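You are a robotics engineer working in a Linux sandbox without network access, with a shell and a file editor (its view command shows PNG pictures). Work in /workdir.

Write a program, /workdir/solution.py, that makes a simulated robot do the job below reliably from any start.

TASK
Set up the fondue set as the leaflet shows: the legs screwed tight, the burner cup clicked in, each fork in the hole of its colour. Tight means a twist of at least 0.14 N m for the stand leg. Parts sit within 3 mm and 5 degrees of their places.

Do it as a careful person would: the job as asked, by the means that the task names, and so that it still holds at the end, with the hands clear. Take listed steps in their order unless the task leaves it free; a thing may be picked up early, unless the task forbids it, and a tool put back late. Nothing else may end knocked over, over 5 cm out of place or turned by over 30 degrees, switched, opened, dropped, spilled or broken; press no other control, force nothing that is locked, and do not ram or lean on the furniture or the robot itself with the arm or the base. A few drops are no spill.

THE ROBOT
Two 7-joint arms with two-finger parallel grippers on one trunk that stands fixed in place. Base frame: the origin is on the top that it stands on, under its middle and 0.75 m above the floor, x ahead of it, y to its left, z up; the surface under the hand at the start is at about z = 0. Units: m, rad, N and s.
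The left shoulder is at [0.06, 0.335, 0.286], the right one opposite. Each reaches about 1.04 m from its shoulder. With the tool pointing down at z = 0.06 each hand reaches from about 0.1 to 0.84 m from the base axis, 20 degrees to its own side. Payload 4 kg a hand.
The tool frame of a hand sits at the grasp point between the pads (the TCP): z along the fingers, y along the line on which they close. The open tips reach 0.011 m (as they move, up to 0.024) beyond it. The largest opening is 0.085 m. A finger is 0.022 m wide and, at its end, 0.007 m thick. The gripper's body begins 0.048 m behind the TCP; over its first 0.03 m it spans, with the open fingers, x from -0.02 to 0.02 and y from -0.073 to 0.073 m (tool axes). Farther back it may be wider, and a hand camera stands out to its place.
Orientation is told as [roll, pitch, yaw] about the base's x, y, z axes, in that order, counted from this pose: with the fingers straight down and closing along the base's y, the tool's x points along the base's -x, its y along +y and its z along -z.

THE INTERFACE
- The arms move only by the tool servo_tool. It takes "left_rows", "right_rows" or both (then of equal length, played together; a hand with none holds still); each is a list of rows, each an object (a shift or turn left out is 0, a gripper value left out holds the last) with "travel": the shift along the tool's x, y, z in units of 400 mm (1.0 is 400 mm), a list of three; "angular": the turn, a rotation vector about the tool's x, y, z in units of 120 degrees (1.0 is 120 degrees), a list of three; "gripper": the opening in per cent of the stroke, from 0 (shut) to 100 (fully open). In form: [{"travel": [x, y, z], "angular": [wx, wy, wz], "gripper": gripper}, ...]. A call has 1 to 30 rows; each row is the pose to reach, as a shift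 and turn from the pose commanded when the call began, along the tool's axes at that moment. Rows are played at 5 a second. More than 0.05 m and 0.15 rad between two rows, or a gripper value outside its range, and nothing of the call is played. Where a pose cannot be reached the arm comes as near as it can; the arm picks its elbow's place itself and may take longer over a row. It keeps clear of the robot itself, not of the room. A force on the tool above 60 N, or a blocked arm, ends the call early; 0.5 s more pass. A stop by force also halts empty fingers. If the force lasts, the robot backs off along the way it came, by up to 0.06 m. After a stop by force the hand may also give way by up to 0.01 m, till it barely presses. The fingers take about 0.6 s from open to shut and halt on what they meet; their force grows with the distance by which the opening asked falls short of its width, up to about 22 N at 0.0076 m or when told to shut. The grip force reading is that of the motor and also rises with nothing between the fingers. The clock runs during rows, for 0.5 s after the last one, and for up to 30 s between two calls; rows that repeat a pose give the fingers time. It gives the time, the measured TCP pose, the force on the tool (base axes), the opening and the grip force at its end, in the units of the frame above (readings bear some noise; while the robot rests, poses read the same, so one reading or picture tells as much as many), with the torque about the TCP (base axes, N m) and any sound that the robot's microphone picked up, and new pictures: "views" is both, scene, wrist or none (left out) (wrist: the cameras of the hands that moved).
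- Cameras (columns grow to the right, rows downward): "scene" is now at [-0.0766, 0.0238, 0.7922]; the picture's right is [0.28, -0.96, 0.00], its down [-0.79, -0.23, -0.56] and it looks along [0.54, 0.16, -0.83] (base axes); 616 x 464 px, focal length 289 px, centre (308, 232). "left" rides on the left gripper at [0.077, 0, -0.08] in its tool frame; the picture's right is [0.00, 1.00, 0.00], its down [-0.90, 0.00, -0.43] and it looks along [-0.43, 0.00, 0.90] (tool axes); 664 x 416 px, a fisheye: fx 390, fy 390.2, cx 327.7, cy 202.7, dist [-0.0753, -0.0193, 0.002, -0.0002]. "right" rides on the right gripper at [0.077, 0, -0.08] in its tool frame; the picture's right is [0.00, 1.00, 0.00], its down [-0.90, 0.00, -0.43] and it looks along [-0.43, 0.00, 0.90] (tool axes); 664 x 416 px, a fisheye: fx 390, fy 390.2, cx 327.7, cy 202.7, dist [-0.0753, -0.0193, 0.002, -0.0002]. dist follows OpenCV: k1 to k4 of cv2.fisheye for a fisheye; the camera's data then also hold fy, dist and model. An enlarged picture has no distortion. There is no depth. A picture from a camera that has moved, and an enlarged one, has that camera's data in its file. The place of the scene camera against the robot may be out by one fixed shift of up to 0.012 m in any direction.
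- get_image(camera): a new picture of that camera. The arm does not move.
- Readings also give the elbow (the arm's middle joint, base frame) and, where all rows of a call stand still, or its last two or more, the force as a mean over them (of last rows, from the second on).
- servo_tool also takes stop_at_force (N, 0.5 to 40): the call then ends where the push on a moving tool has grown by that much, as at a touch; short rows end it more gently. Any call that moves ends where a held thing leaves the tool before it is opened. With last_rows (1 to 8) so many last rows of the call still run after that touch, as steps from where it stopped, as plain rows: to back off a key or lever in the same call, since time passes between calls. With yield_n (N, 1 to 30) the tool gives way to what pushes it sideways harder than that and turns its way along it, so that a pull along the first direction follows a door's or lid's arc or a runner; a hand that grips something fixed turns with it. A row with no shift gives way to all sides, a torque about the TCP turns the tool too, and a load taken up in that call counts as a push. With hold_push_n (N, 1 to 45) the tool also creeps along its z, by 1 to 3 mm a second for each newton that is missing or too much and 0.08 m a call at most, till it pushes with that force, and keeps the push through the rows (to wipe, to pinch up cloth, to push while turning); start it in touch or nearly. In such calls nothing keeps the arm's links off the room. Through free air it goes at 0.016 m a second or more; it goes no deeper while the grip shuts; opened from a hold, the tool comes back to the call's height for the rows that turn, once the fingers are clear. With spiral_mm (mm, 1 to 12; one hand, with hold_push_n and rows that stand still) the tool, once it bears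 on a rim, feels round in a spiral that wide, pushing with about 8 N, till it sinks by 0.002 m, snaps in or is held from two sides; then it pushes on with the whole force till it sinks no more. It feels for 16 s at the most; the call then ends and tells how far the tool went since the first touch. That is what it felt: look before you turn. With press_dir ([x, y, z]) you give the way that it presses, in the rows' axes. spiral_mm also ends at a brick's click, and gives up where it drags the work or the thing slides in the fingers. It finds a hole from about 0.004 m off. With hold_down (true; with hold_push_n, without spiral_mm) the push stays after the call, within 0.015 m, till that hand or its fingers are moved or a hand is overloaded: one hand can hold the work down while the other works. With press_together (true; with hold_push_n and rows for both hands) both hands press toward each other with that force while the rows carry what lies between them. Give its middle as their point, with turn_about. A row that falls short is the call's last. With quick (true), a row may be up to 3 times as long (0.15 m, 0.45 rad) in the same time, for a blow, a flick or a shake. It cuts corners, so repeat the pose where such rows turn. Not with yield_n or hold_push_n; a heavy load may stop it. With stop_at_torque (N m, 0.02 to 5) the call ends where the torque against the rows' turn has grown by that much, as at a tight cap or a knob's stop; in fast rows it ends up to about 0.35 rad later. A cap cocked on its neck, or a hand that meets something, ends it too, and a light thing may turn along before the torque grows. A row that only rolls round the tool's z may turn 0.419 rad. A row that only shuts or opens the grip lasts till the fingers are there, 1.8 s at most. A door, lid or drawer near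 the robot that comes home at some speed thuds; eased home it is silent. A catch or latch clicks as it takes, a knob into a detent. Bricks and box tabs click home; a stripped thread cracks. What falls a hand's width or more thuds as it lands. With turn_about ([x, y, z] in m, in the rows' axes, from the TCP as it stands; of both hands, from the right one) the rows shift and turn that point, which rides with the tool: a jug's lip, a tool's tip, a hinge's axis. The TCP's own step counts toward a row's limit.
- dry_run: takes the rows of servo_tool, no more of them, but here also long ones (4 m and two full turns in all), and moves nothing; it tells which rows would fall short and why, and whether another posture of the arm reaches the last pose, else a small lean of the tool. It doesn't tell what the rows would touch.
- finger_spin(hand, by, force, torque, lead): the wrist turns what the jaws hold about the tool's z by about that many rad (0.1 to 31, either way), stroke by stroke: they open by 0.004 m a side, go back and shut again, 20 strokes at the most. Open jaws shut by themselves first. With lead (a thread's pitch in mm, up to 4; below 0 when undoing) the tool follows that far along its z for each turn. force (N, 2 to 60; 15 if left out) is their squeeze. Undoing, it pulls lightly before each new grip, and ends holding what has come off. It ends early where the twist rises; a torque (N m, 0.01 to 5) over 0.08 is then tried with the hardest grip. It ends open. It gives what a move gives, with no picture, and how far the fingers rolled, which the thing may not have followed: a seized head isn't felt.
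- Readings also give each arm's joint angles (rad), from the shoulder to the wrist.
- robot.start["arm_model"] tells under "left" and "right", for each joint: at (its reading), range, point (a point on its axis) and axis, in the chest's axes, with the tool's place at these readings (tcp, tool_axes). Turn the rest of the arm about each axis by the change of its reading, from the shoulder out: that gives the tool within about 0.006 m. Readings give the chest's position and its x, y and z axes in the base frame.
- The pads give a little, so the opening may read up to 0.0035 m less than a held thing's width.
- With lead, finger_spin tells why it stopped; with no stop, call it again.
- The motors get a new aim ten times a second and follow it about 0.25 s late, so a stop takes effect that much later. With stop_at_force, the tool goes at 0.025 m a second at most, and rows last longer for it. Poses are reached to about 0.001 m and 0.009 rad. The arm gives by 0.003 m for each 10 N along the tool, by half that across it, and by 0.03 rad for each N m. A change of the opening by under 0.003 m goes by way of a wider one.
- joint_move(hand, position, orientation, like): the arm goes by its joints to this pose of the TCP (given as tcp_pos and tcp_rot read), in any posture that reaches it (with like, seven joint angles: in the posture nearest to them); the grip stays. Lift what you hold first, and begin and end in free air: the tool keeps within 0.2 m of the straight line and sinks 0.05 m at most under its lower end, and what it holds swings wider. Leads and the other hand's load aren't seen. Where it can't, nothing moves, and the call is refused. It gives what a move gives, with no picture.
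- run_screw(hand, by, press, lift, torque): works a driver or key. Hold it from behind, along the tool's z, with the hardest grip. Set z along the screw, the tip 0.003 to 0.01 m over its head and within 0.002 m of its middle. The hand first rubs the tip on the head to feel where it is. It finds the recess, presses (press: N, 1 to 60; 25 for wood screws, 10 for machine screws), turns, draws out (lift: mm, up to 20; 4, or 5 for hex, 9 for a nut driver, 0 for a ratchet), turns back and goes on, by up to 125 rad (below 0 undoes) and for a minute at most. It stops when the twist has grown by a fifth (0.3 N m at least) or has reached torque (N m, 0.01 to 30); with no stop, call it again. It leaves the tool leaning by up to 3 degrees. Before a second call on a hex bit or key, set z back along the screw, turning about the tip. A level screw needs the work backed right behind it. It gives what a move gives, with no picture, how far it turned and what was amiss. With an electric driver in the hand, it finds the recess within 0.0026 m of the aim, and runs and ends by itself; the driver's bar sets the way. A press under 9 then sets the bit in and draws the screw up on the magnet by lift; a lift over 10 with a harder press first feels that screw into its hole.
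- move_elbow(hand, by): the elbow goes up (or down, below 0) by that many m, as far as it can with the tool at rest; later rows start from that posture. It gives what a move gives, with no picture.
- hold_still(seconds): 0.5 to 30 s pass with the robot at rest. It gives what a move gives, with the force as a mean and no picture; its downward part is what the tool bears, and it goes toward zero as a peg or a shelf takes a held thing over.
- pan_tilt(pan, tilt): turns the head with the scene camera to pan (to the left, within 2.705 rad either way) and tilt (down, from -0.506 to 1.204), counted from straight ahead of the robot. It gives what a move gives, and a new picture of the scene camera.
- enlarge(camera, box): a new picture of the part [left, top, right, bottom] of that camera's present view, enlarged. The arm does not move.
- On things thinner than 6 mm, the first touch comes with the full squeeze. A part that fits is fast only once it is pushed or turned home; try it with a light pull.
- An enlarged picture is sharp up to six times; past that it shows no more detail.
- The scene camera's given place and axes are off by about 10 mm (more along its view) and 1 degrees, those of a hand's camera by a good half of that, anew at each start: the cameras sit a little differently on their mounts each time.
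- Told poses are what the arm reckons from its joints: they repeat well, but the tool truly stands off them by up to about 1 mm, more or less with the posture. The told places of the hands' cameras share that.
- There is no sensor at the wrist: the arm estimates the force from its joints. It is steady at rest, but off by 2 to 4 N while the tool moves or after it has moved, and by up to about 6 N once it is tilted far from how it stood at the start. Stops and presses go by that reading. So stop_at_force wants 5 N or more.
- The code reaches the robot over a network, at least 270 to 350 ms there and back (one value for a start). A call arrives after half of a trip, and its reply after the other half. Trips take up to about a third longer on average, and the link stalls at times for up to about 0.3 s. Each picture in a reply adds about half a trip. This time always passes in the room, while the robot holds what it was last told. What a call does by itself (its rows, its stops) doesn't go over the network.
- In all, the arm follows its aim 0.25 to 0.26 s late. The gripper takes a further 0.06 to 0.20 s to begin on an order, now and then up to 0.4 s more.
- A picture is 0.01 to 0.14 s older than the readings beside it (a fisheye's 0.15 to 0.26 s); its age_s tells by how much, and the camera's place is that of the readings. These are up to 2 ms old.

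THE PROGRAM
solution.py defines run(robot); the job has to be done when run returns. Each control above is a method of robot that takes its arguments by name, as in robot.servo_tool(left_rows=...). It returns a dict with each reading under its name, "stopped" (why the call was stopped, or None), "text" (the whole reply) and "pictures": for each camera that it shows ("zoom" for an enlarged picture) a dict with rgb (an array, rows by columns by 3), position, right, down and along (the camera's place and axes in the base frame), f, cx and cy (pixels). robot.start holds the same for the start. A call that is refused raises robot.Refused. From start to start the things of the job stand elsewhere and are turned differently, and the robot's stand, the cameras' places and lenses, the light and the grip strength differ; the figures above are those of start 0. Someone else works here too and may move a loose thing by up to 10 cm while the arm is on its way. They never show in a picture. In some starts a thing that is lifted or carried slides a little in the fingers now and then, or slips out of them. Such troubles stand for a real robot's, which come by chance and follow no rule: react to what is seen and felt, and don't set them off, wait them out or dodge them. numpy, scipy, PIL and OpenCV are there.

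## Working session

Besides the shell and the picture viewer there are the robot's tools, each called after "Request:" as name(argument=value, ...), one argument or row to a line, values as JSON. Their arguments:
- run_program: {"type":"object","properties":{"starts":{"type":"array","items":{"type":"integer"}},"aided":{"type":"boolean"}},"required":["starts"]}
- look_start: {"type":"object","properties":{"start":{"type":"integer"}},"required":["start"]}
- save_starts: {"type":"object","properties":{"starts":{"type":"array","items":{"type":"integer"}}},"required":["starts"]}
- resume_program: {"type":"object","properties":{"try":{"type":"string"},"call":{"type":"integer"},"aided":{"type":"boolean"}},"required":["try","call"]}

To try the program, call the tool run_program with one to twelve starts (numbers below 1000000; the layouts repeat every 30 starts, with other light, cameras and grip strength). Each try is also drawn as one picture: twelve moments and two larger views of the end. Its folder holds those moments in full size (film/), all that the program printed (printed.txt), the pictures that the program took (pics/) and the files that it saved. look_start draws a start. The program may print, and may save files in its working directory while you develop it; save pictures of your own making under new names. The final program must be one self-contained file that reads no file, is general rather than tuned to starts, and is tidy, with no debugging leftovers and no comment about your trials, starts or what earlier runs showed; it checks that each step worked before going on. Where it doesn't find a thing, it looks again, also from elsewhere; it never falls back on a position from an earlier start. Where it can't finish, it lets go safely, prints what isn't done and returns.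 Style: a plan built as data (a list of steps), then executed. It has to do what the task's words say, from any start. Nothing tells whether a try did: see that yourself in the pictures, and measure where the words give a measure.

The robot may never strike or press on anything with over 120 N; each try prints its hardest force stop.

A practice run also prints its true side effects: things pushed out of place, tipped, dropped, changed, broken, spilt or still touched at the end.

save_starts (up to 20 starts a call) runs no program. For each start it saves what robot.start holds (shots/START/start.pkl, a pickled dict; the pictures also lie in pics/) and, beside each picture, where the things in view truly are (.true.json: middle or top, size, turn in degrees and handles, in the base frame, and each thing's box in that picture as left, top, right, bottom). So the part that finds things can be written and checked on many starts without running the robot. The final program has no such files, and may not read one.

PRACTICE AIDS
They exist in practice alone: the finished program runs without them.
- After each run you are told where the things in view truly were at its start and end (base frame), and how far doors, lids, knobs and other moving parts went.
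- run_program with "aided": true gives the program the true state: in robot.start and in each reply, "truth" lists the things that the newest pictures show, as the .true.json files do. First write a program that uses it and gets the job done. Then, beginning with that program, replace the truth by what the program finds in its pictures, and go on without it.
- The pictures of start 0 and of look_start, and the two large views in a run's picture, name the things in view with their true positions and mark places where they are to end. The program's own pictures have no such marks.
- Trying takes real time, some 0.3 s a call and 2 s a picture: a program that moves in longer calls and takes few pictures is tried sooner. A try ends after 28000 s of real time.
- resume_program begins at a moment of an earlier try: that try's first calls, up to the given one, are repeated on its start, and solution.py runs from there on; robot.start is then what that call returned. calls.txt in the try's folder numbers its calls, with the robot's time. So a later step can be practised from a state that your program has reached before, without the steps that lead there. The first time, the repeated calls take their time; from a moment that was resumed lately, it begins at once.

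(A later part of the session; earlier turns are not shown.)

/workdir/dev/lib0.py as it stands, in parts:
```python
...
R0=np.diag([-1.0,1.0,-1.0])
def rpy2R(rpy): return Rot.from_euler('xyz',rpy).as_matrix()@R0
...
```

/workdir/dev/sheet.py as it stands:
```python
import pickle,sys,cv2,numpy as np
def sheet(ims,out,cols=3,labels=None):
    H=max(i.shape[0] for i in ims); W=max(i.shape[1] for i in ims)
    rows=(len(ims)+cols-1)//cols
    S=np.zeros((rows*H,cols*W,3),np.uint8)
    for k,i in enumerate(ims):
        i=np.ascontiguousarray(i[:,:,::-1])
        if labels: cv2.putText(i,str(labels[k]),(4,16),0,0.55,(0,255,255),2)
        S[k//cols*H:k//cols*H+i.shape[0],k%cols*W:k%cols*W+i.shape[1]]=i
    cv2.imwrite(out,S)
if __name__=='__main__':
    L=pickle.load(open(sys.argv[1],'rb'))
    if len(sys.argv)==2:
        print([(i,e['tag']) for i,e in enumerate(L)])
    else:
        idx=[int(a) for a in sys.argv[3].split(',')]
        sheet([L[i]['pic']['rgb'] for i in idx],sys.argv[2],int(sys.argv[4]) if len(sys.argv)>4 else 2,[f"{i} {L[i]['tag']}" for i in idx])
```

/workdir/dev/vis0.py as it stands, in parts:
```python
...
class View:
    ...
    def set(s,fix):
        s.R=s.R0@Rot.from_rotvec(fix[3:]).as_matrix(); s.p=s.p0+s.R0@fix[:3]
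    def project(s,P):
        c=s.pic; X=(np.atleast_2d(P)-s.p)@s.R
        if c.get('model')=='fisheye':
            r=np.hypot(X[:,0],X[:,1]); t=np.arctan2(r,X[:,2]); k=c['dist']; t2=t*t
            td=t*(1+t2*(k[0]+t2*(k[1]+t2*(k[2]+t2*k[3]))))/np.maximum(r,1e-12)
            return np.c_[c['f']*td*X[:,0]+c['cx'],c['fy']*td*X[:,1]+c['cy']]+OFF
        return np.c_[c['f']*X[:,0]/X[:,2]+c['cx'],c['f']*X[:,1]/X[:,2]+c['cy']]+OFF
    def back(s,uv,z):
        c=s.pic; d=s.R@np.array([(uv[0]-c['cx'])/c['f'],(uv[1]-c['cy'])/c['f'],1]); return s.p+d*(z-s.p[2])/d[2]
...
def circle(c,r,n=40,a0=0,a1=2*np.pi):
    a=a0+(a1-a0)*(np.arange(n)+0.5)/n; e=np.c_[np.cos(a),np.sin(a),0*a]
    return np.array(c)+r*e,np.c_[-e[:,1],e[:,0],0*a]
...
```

View /workdir/v/a.png

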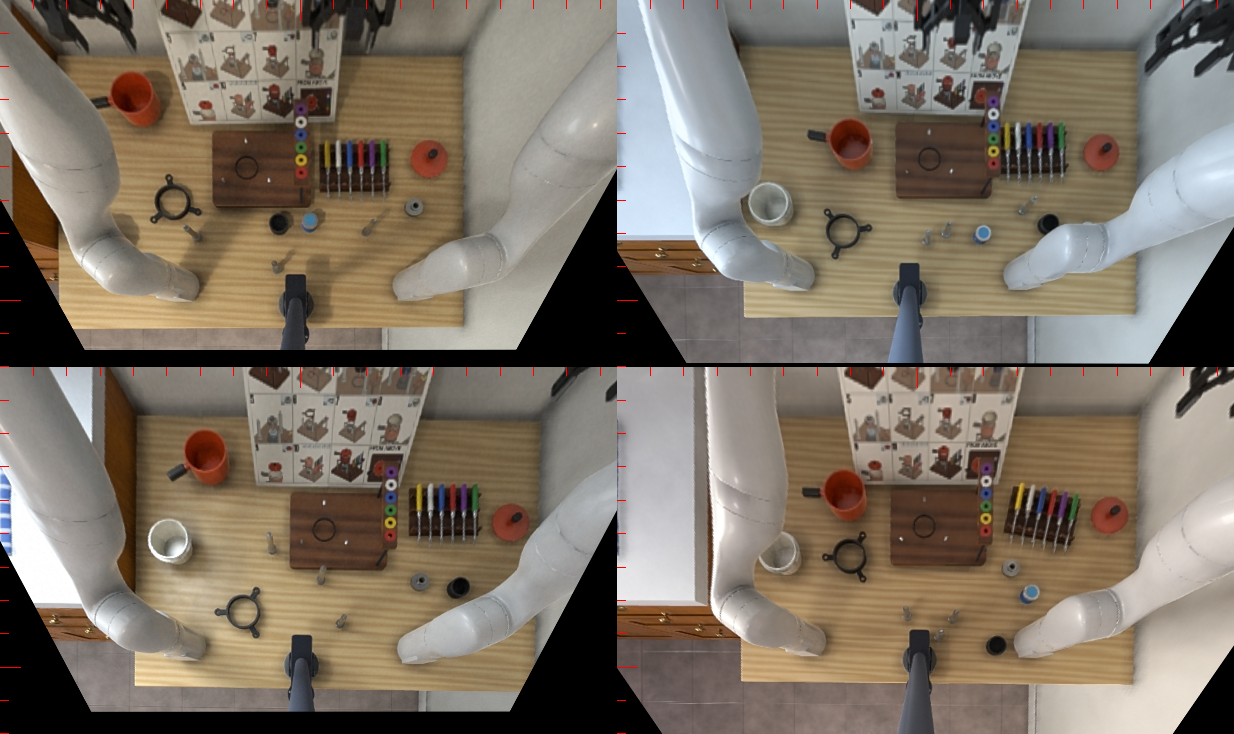

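```bash
cd /workdir && cut -c1-330 runs/008_start3/printed.txt | sed -n 1,30p; python3 - <<'E'
import pickle
L=pickle.load(open('/workdir/runs/006_start3/log.pkl','rb'))
for i in (0,1,31): p=L[i]['pic']; print({k:v for k,v in p.items() if k!='rgb'},p['rgb'].shape, L[i]['own']['text'][:300] if i==1 else '')
E
grep -n "zoom" dev/e2.py | head
```

```text
real 11.007858753204346 10.6
grip 15.9 [0.1375, 0.0011, 0.062] [0.0, 0.0, 1.571] F [0.1, -0.8, 1.3] T [0.26, -0.08, -0.01] op 0.0155 32.9 q7 -2.738 right joints allow a turn about the tool's z of: [1.047, -6.283]
lift 18.2 [0.1376, 0.0012, 0.1607] [-0.002, 0.0, 1.571] F [1.0, -0.4, -2.8] T [0.07, 0.05, 0.01] op 0.0155 33.1 q7 -2.817 right joints allow a turn about the tool's z of: [1.047, -6.283]
hover 24.2 [0.3578, -0.0956, 0.0999] [0.0, 0.0, 1.571] F [0.4, -0.8, -0.1] T [0.22, 0.05, -0.13] op 0.0155 32.9 q7 -2.217 right joints allow a turn about the tool's z of: [1.92, -6.283]
real 31.71630597114563 24.2
real 37.03777742385864 24.2
STOP servo_tool stopped in row 11 (right hand): the force on the tool changed by as much as was asked; the commanded pose now lies on the row's line, as far along as the tool got
down 28.2 [0.3569, -0.0948, 0.0841] [0.001, 0.0, 1.571] F [0.9, 0.7, 1.3] T [-0.04, -0.06, 0.01] op 0.0155 32.6 q7 -2.215 right joints allow a turn about the tool's z of: [1.92, -6.283]|stopped in row 11 (right hand): the force on the tool changed by as much as was asked; the commanded pose now lies on the row's line, as far alo
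   truth [('stand leg', [0.357, -0.095, 0.069], 55.0, 0, [0.022, 0.115]), ('stand leg', [0.172, -0.127, 0.047], 77.0, 0, [0.0, 0.093]), ('stand leg', [0.204, -0.231, 0.047], -90.0, 0, [0.0, 0.093])]
STOP servo_tool stopped in row 5 (right hand): it sank and bears again, or is held from two sides; the commanded pose is now the measured one
spiral 35.8 [0.3568, -0.0944, 0.084] [-0.002, 0.009, 1.569] F [1.0, 1.1, 0.1] T [-0.11, -0.03, -0.08] op 0.0155 33.1 q7 -2.224 right joints allow a turn about the tool's z of: [1.92, -6.283]|the right tool went since the first touch: [-0.0001, 0.0004, -0.0001]|stopped in row 5 (right hand): it sank and bears again, or is held fr
   truth [('stand leg', [0.357, -0.095, 0.069], 55.0, 0, [0.022, 0.115]), ('stand leg', [0.172, -0.127, 0.047], 77.0, 0, [0.0, 0.093]), ('stand leg', [0.204, -0.231, 0.047], -90.0, 0, [0.0, 0.093])]
real 60.57331323623657 35.8
spin 93.7 [0.3567, -0.0958, 0.083] [0.006, 0.012, 2.129] F [-0.4, -0.8, -1.3] T [0.36, -0.12, 0.01] op 0.0248 0.1 q7 -1.415 fingers rolled: 12.008|strokes: 6
real 119.49690866470337 93.7
   truth [('stand leg', [0.357, -0.096, 0.067], 87.0, 0, [0.02, 0.113]), ('stand leg', [0.172, -0.127, 0.047], 77.0, 0, [0.0, 0.093]), ('stand leg', [0.204, -0.231, 0.047], -90.0, 0, [0.0, 0.093]), ('fondue base', [0.395, -0.203, 0.064], -90.0, 0, [0.0, 0.128])]
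spin 151.0 [0.3568, -0.0957, 0.0822] [0.007, 0.011, 2.698] F [-0.2, 0.7, -0.1] T [-0.03, -0.12, 0.07] op 0.0248 0.0 q7 -0.97 fingers rolled: 12.008|strokes: 6
real 164.64376282691956 151.0
   truth [('stand leg', [0.357, -0.096, 0.065], 121.0, 0, [0.018, 0.111]), ('stand leg', [0.172, -0.127, 0.047], 77.0, 0, [0.0, 0.093]), ('stand leg', [0.204, -0.231, 0.047], -90.0, 0, [0.0, 0.093]), ('fondue base', [0.395, -0.203, 0.064], -90.0, 0, [0.0, 0.128])]
STOP finger_spin the twist at the wrist rose to the torque asked for
spin 166.4 [0.3581, -0.097, 0.0821] [0.003, 0.016, 2.458] F [-1.1, -1.3, 1.6] T [0.38, -0.26, 0.04] op 0.0248 0.0 q7 -1.155 fingers rolled: 0.925|strokes: 2|stopped: the twist at the wrist rose to the torque asked for
real 177.85923552513123 166.4
   truth [('stand leg', [0.357, -0.096, 0.065], 63.0, 0, [0.018, 0.111]), ('stand leg', [0.172, -0.127, 0.047], 77.0, 0, [0.0, 0.093]), ('stand leg', [0.204, -0.231, 0.047], -90.0, 0, [0.0, 0.093]), ('fondue base', [0.395, -0.203, 0.064], -90.0, 0, [0.0, 0.128])]
{'position': array([ 0.3514, -0.2232,  0.3525]), 'right': array([-2.e-04,  1.e+00,  1.e-03]), 'down': array([9.895e-01, 1.000e-04, 1.445e-01]), 'along': array([ 0.1445,  0.001 , -0.9895]), 'f': 390.0, 'cx': 327.7, 'cy': 202.7, 'fy': 390.2, 'dist': array([-0.0753, -0.0193,  0.002 , -0.0002]), 'model': 'fisheye', 'age_s': 0.193} (416, 664, 3) 
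{'position': array([ 0.3514, -0.2232,  0.3525]), 'right': array([-2.e-04,  1.e+00,  1.e-03]), 'down': array([9.896e-01, 1.000e-04, 1.445e-01]), 'along': array([ 0.1445,  0.001 , -0.9896]), 'f': 642.6, 'cx': 332.3, 'cy': 331.3, 'age_s': 0.194} (664, 664, 3) 1.65 times; it has an f, cx and cy of its own
{'position': array([ 0.152 , -0.2311,  0.2596]), 'right': array([-0.0011,  1.    ,  0.001 ]), 'down': array([9.702e-01, 8.000e-04, 2.421e-01]), 'along': array([ 0.2421,  0.0012, -0.9702]), 'f': 1252.1, 'cx': 332.7, 'cy': 337.7, 'age_s': 0.23} (664, 664, 3) 
23:        if half: b.zoom(h,pic,P,half,tag)
50:        b.zoom('scene',pic,[0.42,-0.3,0.39],0.13,'grip')
```

```bash
cd /workdir && python3 - <<'E'
import sys; sys.path.insert(0,'dev')
from vis0 import *
from sheet import sheet
L=pickle.load(open('runs/006_start3/log.pkl','rb'))
L5=pickle.load(open('runs/005_start3/log.pkl','rb'))
print([(i,e['tag']) for i,e in enumerate(L5)])
v=View(L[38]['pic']); im=v.rgb.copy()
for z in (0,0.1,0.2,0.3):
    for u in v.project(circle([0,0,z],0.05,24)[0]): cv2.circle(im,(int(u[0]),int(u[1])),1,(0,255,0),-1)
for y in (-.33,.33):
  for z in (0,0.1,0.2,0.3):
    for u in v.project(circle([0.06,y,z],0.046,24)[0]): cv2.circle(im,(int(u[0]),int(u[1])),1,(0,255,0),-1)
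print(v.p,v.R[:,2])
sheet([im,L[43]['pic']['rgb'],L5[30]['pic']['rgb'],L5[33]['pic']['rgb']],'v/a.png',2)
E
```

```text
[(0, 'pot_full'), (1, 'pot'), (2, 'pot_full'), (3, 'pot'), (4, 'ring_full'), (5, 'ring'), (6, 'ring_full'), (7, 'ring'), (8, 'crock_full'), (9, 'crock'), (10, 'crock_full'), (11, 'crock'), (12, 'cup_full'), (13, 'cup'), (14, 'cup_full'), (15, 'cup'), (16, 'damper_full'), (17, 'damper'), (18, 'damper_full'), (19, 'damper'), (20, 'fork_full'), (21, 'fork'), (22, 'fork_full'), (23, 'fork'), (24, 'scene'), (25, 's_leg'), (26, 's_tin'), (27, 's_lid'), (28, 's_board'), (29, 's_leaf'), (30, 's_leaf2'), (31, 'leaf_full'), (32, 'leaf0'), (33, 'leaf1'), (34, 'leaf2')]
[0.3367 0.083  0.4007] [-0.83782657 -0.20853812 -0.50453789]
```

View /workdir/v/a.png

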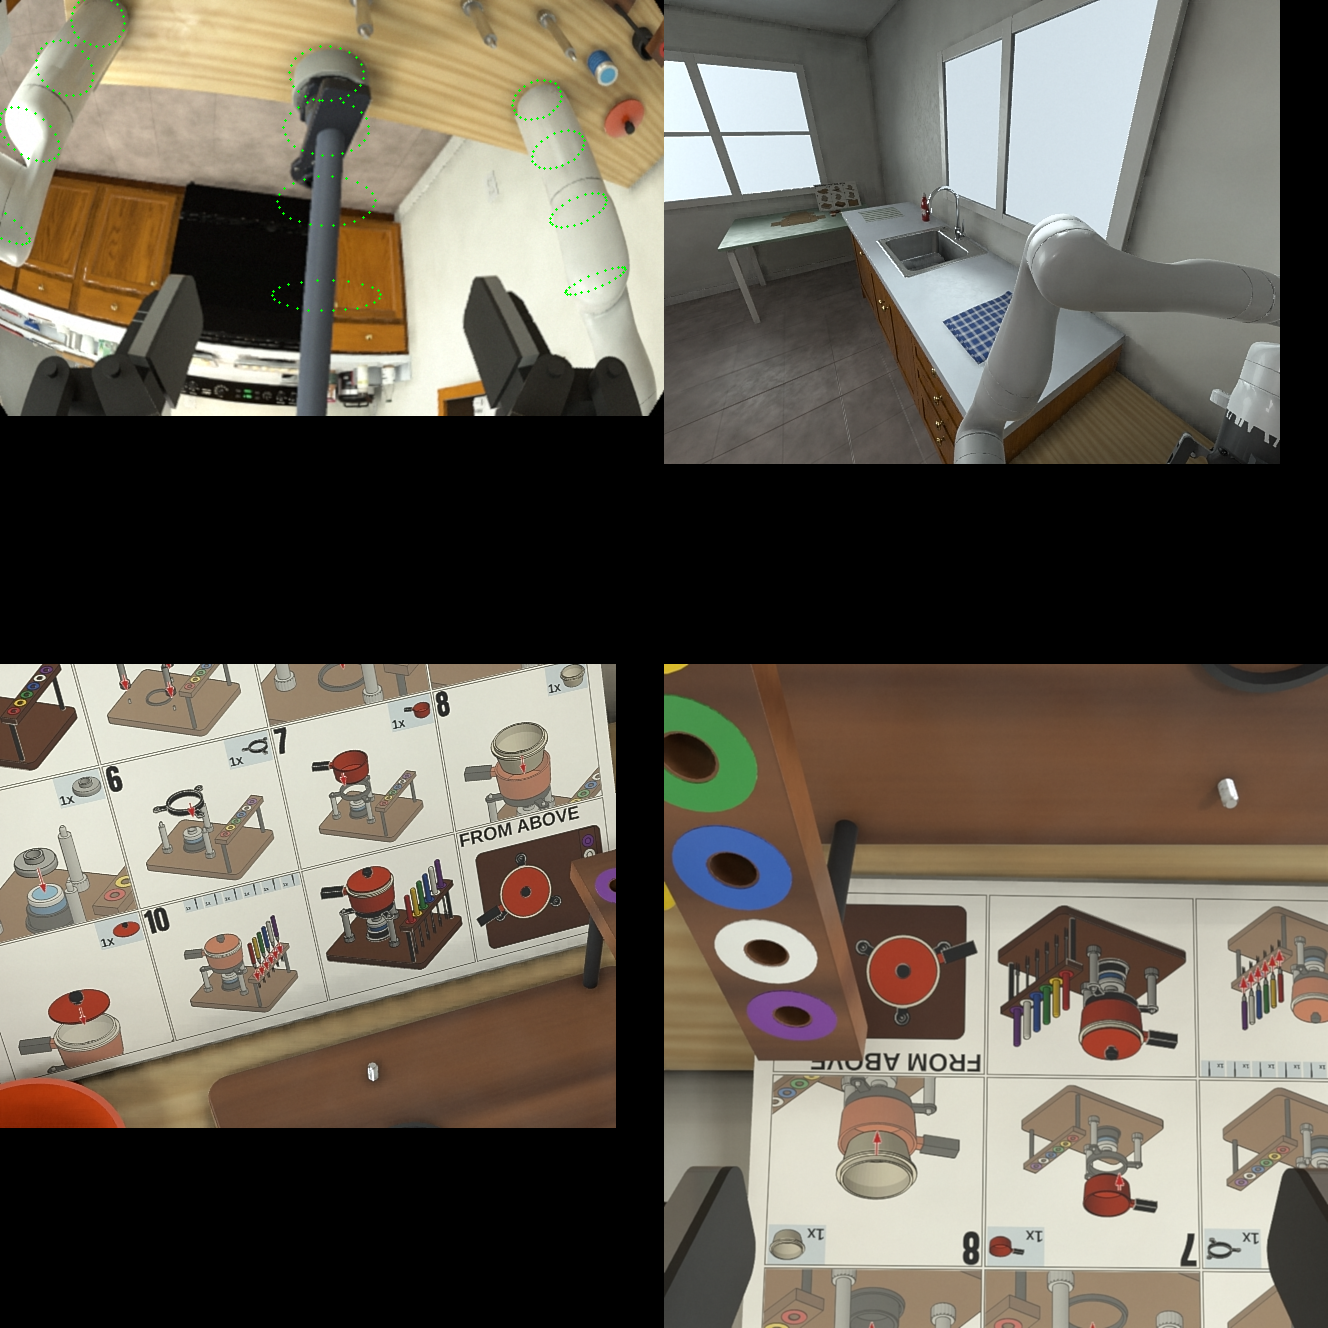

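```bash
cd /workdir && python3 - <<'E'
import sys; sys.path.insert(0,'dev')
from vis0 import *
from sheet import sheet
L5=pickle.load(open('runs/005_start3/log.pkl','rb'))
a=L5[33]['pic']['rgb'][215:400,150:335]; b=L5[30]['pic']['rgb'][130:315,440:616]
sheet([cv2.resize(a,None,fx=4,fy=4,interpolation=cv2.INTER_CUBIC),cv2.resize(b,None,fx=4,fy=4,interpolation=cv2.INTER_CUBIC)],'v/a.png',2)
E
```

```text
(no output)
```

View /workdir/v/a.png

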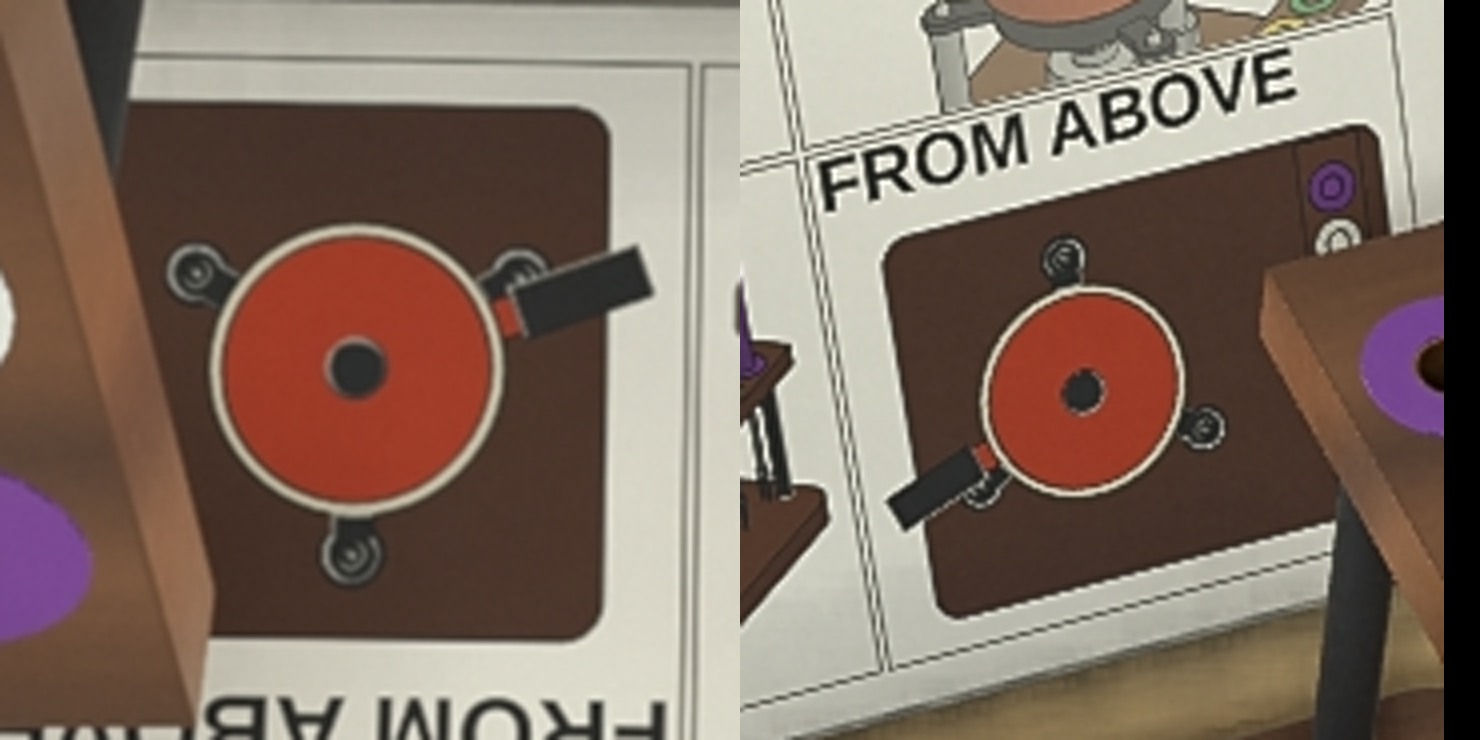

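```bash
cd /workdir && cat > dev/tri.py <<'E'
import sys; sys.path.insert(0,'/workdir/dev')
from vis0 import *
C=pickle.load(open('/workdir/dev/cam3.pkl','rb'))
def V(e,c):
    v=View(e['pic']); v.set(np.array([C[c+k] for k in 'xyzabc'])); return v
def tri(*obs):
    A=0;b=0
    for v,uv in obs:
        d=v.back(uv,0)-v.p; d/=np.linalg.norm(d); M=np.eye(3)-np.outer(d,d); A=A+M; b=b+M@v.p
    P=np.linalg.solve(A,b); return np.round(P*1000,1),[np.round(v.project(P)[0]-uv,1) for v,uv in obs]
if __name__=='__main__':
    L=pickle.load(open('/workdir/runs/006_start3/log.pkl','rb')); a=V(L[13],'R'); b=V(L[15],'R')
    for n,u,w in (('peg1',(438,244),(464,390)),('peg2',(433,495),(235,463)),('corner',(92,219),(366,14)),('mid',(97,395),(171,107)),('tipblue',(394,88),(586,298)),('endblue',(392,563),(160,455))): print(n,tri((a,u),(b,w)))
    L5=pickle.load(open('/workdir/runs/005_start3/log.pkl','rb'))
    from sheet import sheet
    sheet([L5[i]['pic']['rgb'] for i in (1,3,5,9)],'/workdir/v/a.png',2)
E
python3 dev/tri.py
```

```text
peg1 (array([ 412. , -456.5,   22.8]), [array([-0.3,  1.1]), array([ 0.8, -1.2])])
peg2 (array([ 510.3, -454.3,   15.9]), [array([-0.4, -0. ]), array([-0.1, -0.8])])
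corner (array([ 401.5, -591.3,   -1.1]), [array([-0.2,  0.5]), array([ 0.6, -1.3])])
mid (array([ 471.4, -586.8,   14.8]), [array([-0.4,  3.8]), array([ 4.1, -2.8])])
tipblue (array([ 357.5, -472.3,   14.7]), [array([-0. ,  3.9]), array([ 3.5, -2. ])])
endblue (array([ 536.1, -470.8,   20.3]), [array([-0.7, -2.1]), array([-1.8,  0.4])])
```

View /workdir/v/a.png

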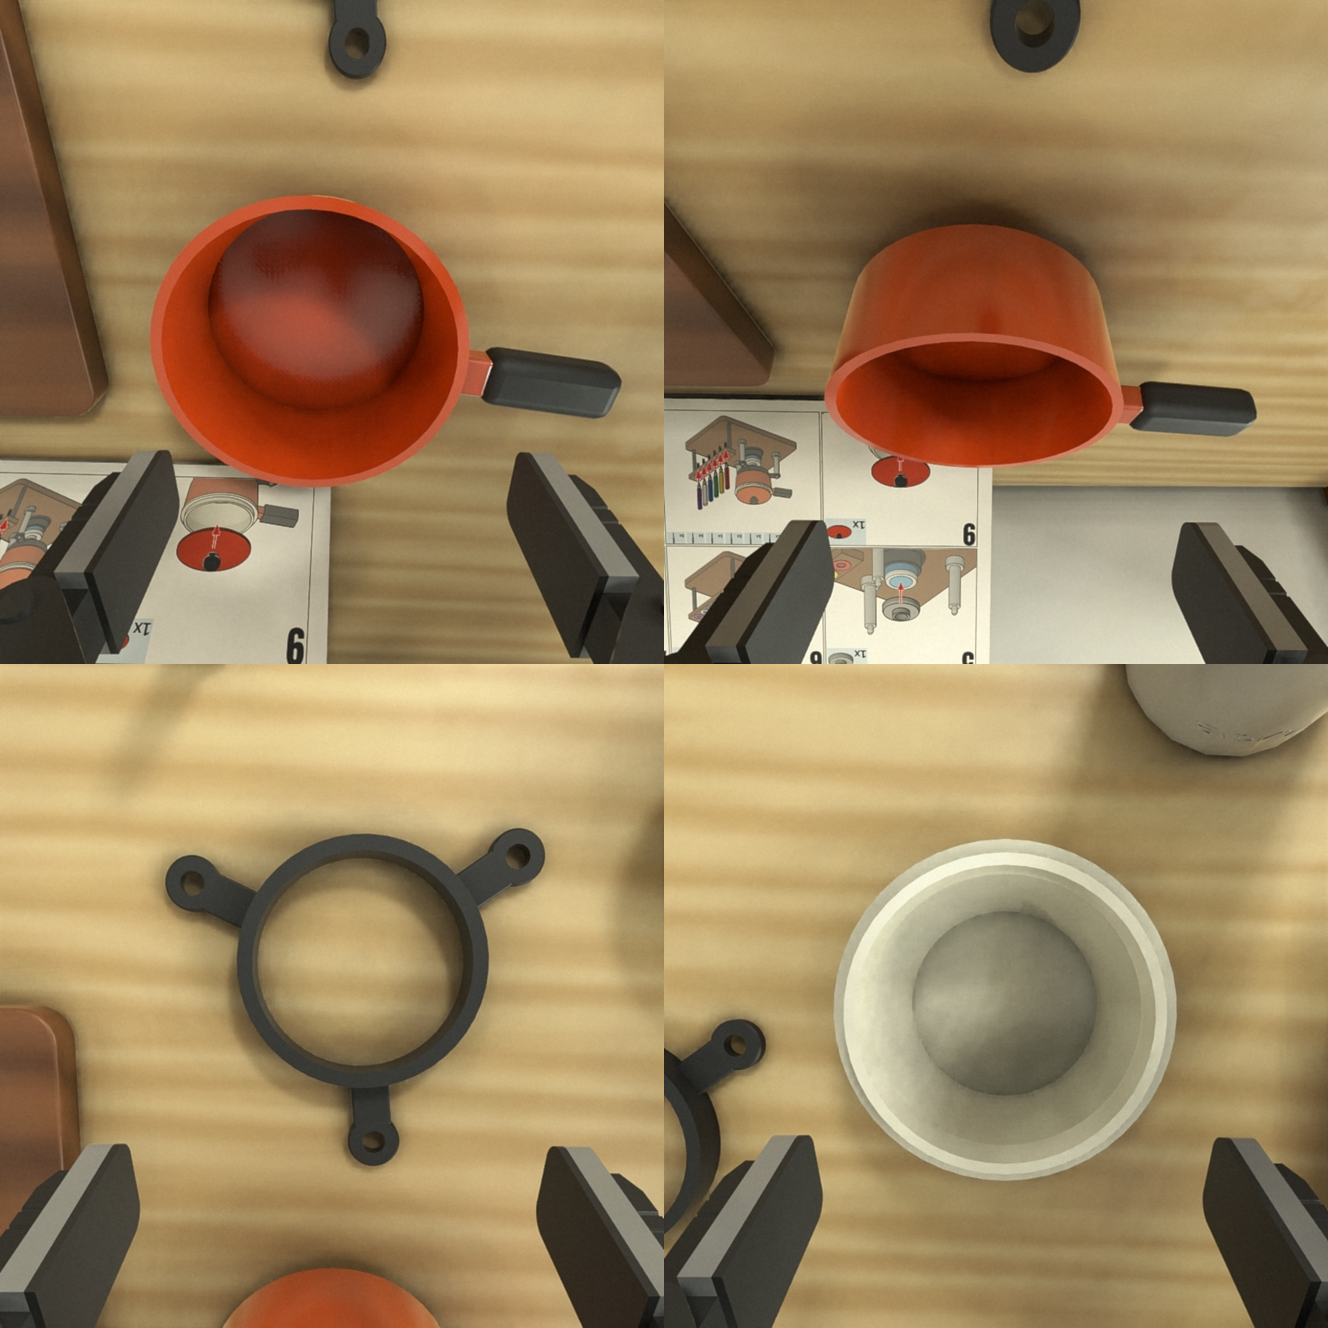

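```bash
cd /workdir/dev && cat > m4.py <<'E'
from tri import *
exec(open('lib0.py').read())
from sheet import sheet
L=pickle.load(open('../runs/007_start3/log.pkl','rb'))
def toolview(e,h,c):
    p=np.array(e['read'][h+'_tcp_pos']); R=rpy2R(e['read'][h+'_tcp_rot']); pic=dict(e['pic'])
    pic['position']=R.T@(pic['position']-p)
    for k in ('right','down','along'): pic[k]=R.T@pic[k]
    v=View(pic); v.set(np.array([C[c+k] for k in 'xyzabc'])); return v
def onx(v,uv,x):
    d=v.back(uv,0)-v.p; return np.round((v.p+d*(x-v.p[0])/d[0])*1000,1)
for i in (4,6,7): print(i,L[i]['read']['right_opening'],toolview(L[i],'right','R').p0,toolview(L[i],'right','R').R0[:,2],L[i]['pic']['f'])
v=toolview(L[7],'right','R')
for n,uv,x in (('tip out',(273,175),.011),('tip strip/pad',(310,175),.011),('tip in',(320,175),.011),('base out',(255,363),.011),('base s/p',(302,363),.011),('base in',(318,363),.011),('R base in',(405,365),.011),('Rbase out',(469,365),.011),
  ('back top in',(270,211),.0075),('back top',(238,211),.0075),('back top2',(223,240),.0075),('back',(200,370),.0075),('pin',(232,412),.0195),('link end',(235,372),.0195),('link out',(175,420),.0195),('link in',(293,420),.0195),('coupler pin',(27,465),.0135),('coupler',(60,418),.0135),('far base',(316,498),-.011)):
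    print(n,onx(v,uv,x))
v=toolview(L[4],'right','R')
for n,uv,x in (('base out',(108,453),.011),('base s/p',(166,453),.011),('base in',(183,453),.011),('tip',(305,193),.008),('far base',(234,602),-.011)): print(n,onx(v,uv,x))
v=toolview(L[6],'right','R')
for n,uv,x in (('base out',(94,380),.011),('base s/p',(142,380),.011),('base in',(156,380),.011),('tip',(195,184),.008),('far base',(174,515),-.011)): print(n,onx(v,uv,x))
E
python3 m4.py
```

```text
4 0.0853 [ 0.07697645  0.00029982 -0.07940854] [-4.29618178e-01 -5.88652475e-04  9.03010451e-01] 864.1
6 0.0428 [ 0.07695799  0.00079597 -0.07968578] [-4.28817610e-01 -8.37605979e-04  9.03390699e-01] 813.5
7 0.0097 [ 0.07695799  0.00079597 -0.07968578] [-4.28818052e-01 -8.68239696e-04  9.03390461e-01] 813.5
tip out [ 11.  -11.2  21.3]
tip strip/pad [11.  -5.8 21.4]
tip in [11.  -4.4 21.4]
base out [ 11.  -10.9 -12.6]
base s/p [ 11.   -5.8 -12.6]
base in [ 11.   -4.1 -12.6]
R base in [ 11.    5.1 -12.8]
Rbase out [ 11.   11.9 -12.7]
back top in [  7.5 -11.4  17.6]
back top [  7.5 -16.   17.6]
back top2 [  7.5 -17.4  11.3]
back [  7.5 -17.3 -10.4]
pin [ 19.5 -11.4 -25.7]
link end [ 19.5 -11.6 -21.4]
link out [ 19.5 -16.3 -26.6]
link in [ 19.5  -6.  -26.5]
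coupler pin [ 13.5 -30.1 -26.5]
coupler [ 13.5 -28.6 -21.6]
far base [-11.   -4.5 -12.5]
base out [ 11.  -49.  -25.9]
base s/p [ 11.  -44.  -25.9]
base in [ 11.  -42.6 -25.9]
tip [  8.  -45.8  11.9]
far base [-11.  -42.6 -25.8]
base out [ 11.  -27.4 -14.9]
base s/p [ 11.  -22.4 -14.9]
base in [ 11.  -21.  -14.9]
tip [  8.  -22.9  23.2]
far base [-11.  -20.9 -14.7]
```

```bash
cd /workdir && ls runs/007_start3/pics | head -20; cat runs/007_start3/pics/*zoom.json | head -c 900; echo; cat runs/007_start3/calls.txt | head -8; df -h /workdir | tail -1; du -sh runs shots; python3 - <<'E'
import pickle
C=pickle.load(open('runs/010_start3/calls.pkl','rb'))
for n,k,a,r in C:
    if r['stopped'] or 'out of reach' in r['text']:
        print(n,'|',r['stopped'],'|',[l for l in r['text'].split('\n') if not l.startswith(('left_','right_','chest','head','clock')) and 'joints allow' not in l]); print(list(r.keys())); break
for n,k,a,r in C:
    if 'out of reach' in r['text']: print([l for l in r['text'].split('\n') if 'reach' in l]); break
for n,k,a,r in C:
    if n=='get_image': print(r.keys()); break
E
```

```text
000_left.json
000_left.png
000_right.json
000_right.png
000_scene.json
000_scene.png
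006_zoom.json
006_zoom.png
007_zoom.json
007_zoom.png
011_zoom.json
011_zoom.png
014_zoom.json
014_zoom.png
018_zoom.json
018_zoom.png
019_zoom.json
019_zoom.png
023_zoom.json
023_zoom.png
{"position": [0.3439, 0.1998, 0.3792], "right": [0.001, 1.0, 0.0019], "down": [0.9018, -0.0017, 0.4322], "along": [0.4322, 0.0013, -0.9018], "f": 864.1, "cx": 632.6, "cy": -23.1, "age_s": 0.245}{"position": [0.3439, 0.1998, 0.3792], "right": [0.001, 1.0, 0.0019], "down": [0.9018, -0.0017, 0.4322], "along": [0.4322, 0.0013, -0.9018], "f": 826.6, "cx": -4.9, "cy": -17.9, "age_s": 0.236}{"position": [0.3439, 0.1998, 0.3791], "right": [0.001, 1.0, 0.0018], "down": [0.9018, -0.0017, 0.4322], "along": [0.4322, 0.0013, -0.9018], "f": 813.5, "cx": 325.1, "cy": 30.6, "age_s": 0.244}{"position": [0.3439, 0.1997, 0.3791], "right": [0.0009, 1.0, 0.0018], "down": [0.9018, -0.0016, 0.4322], "along": [0.4322, 0.0013, -0.9018], "f": 813.5, "cx": 325.1, "cy": 30.6, "age_s": 0.238}{"position": [0.2459, -0.3058, 0.3293], "right": [-0.7199, 0.6941, -0.001], "down": [0.6252, 0.6491, 0.4332], "along": [0.3013
1 3.0 s joint_move
2 5.3 s joint_move
3 6.4 s servo_tool
4 7.8 s hold_still
5 8.2 s enlarge
6 8.7 s enlarge
7 10.3 s servo_tool
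8 11.7 s hold_still
/dev/vda        252G  1.8G   80G   3% /
225M	runs
107M	shots
servo_tool | stopped in row 11 (right hand): the force on the tool changed by as much as was asked; the commanded pose now lies on the row's line, as far along as the tool got | ["stopped in row 11 (right hand): the force on the tool changed by as much as was asked; the commanded pose now lies on the row's line, as far along as the tool got"]
['stopped', 'text', 'clock', 'left_tcp_pos', 'left_tcp_rot', 'left_wrist_force', 'left_ft_torque', 'left_opening', 'left_grasp_force', 'left_joint angles', 'left_elbow', 'right_tcp_pos', 'right_tcp_rot', 'right_wrist_force', 'right_ft_torque', 'right_opening', 'right_grasp_force', 'right_joint angles', 'right_elbow', "right joints allow a turn about the tool's z of", 'chest position', 'chest axes', 'head pan, tilt', 'stopped in row 11 (right hand)']
['left hand out of reach, approached as far as the arm can: row 3 (row 3: joint 7 at its end (1 is at the shoulder); short by 0.0 m and 0.192 rad)']
dict_keys(['stopped', 'text', 'taken'])
```

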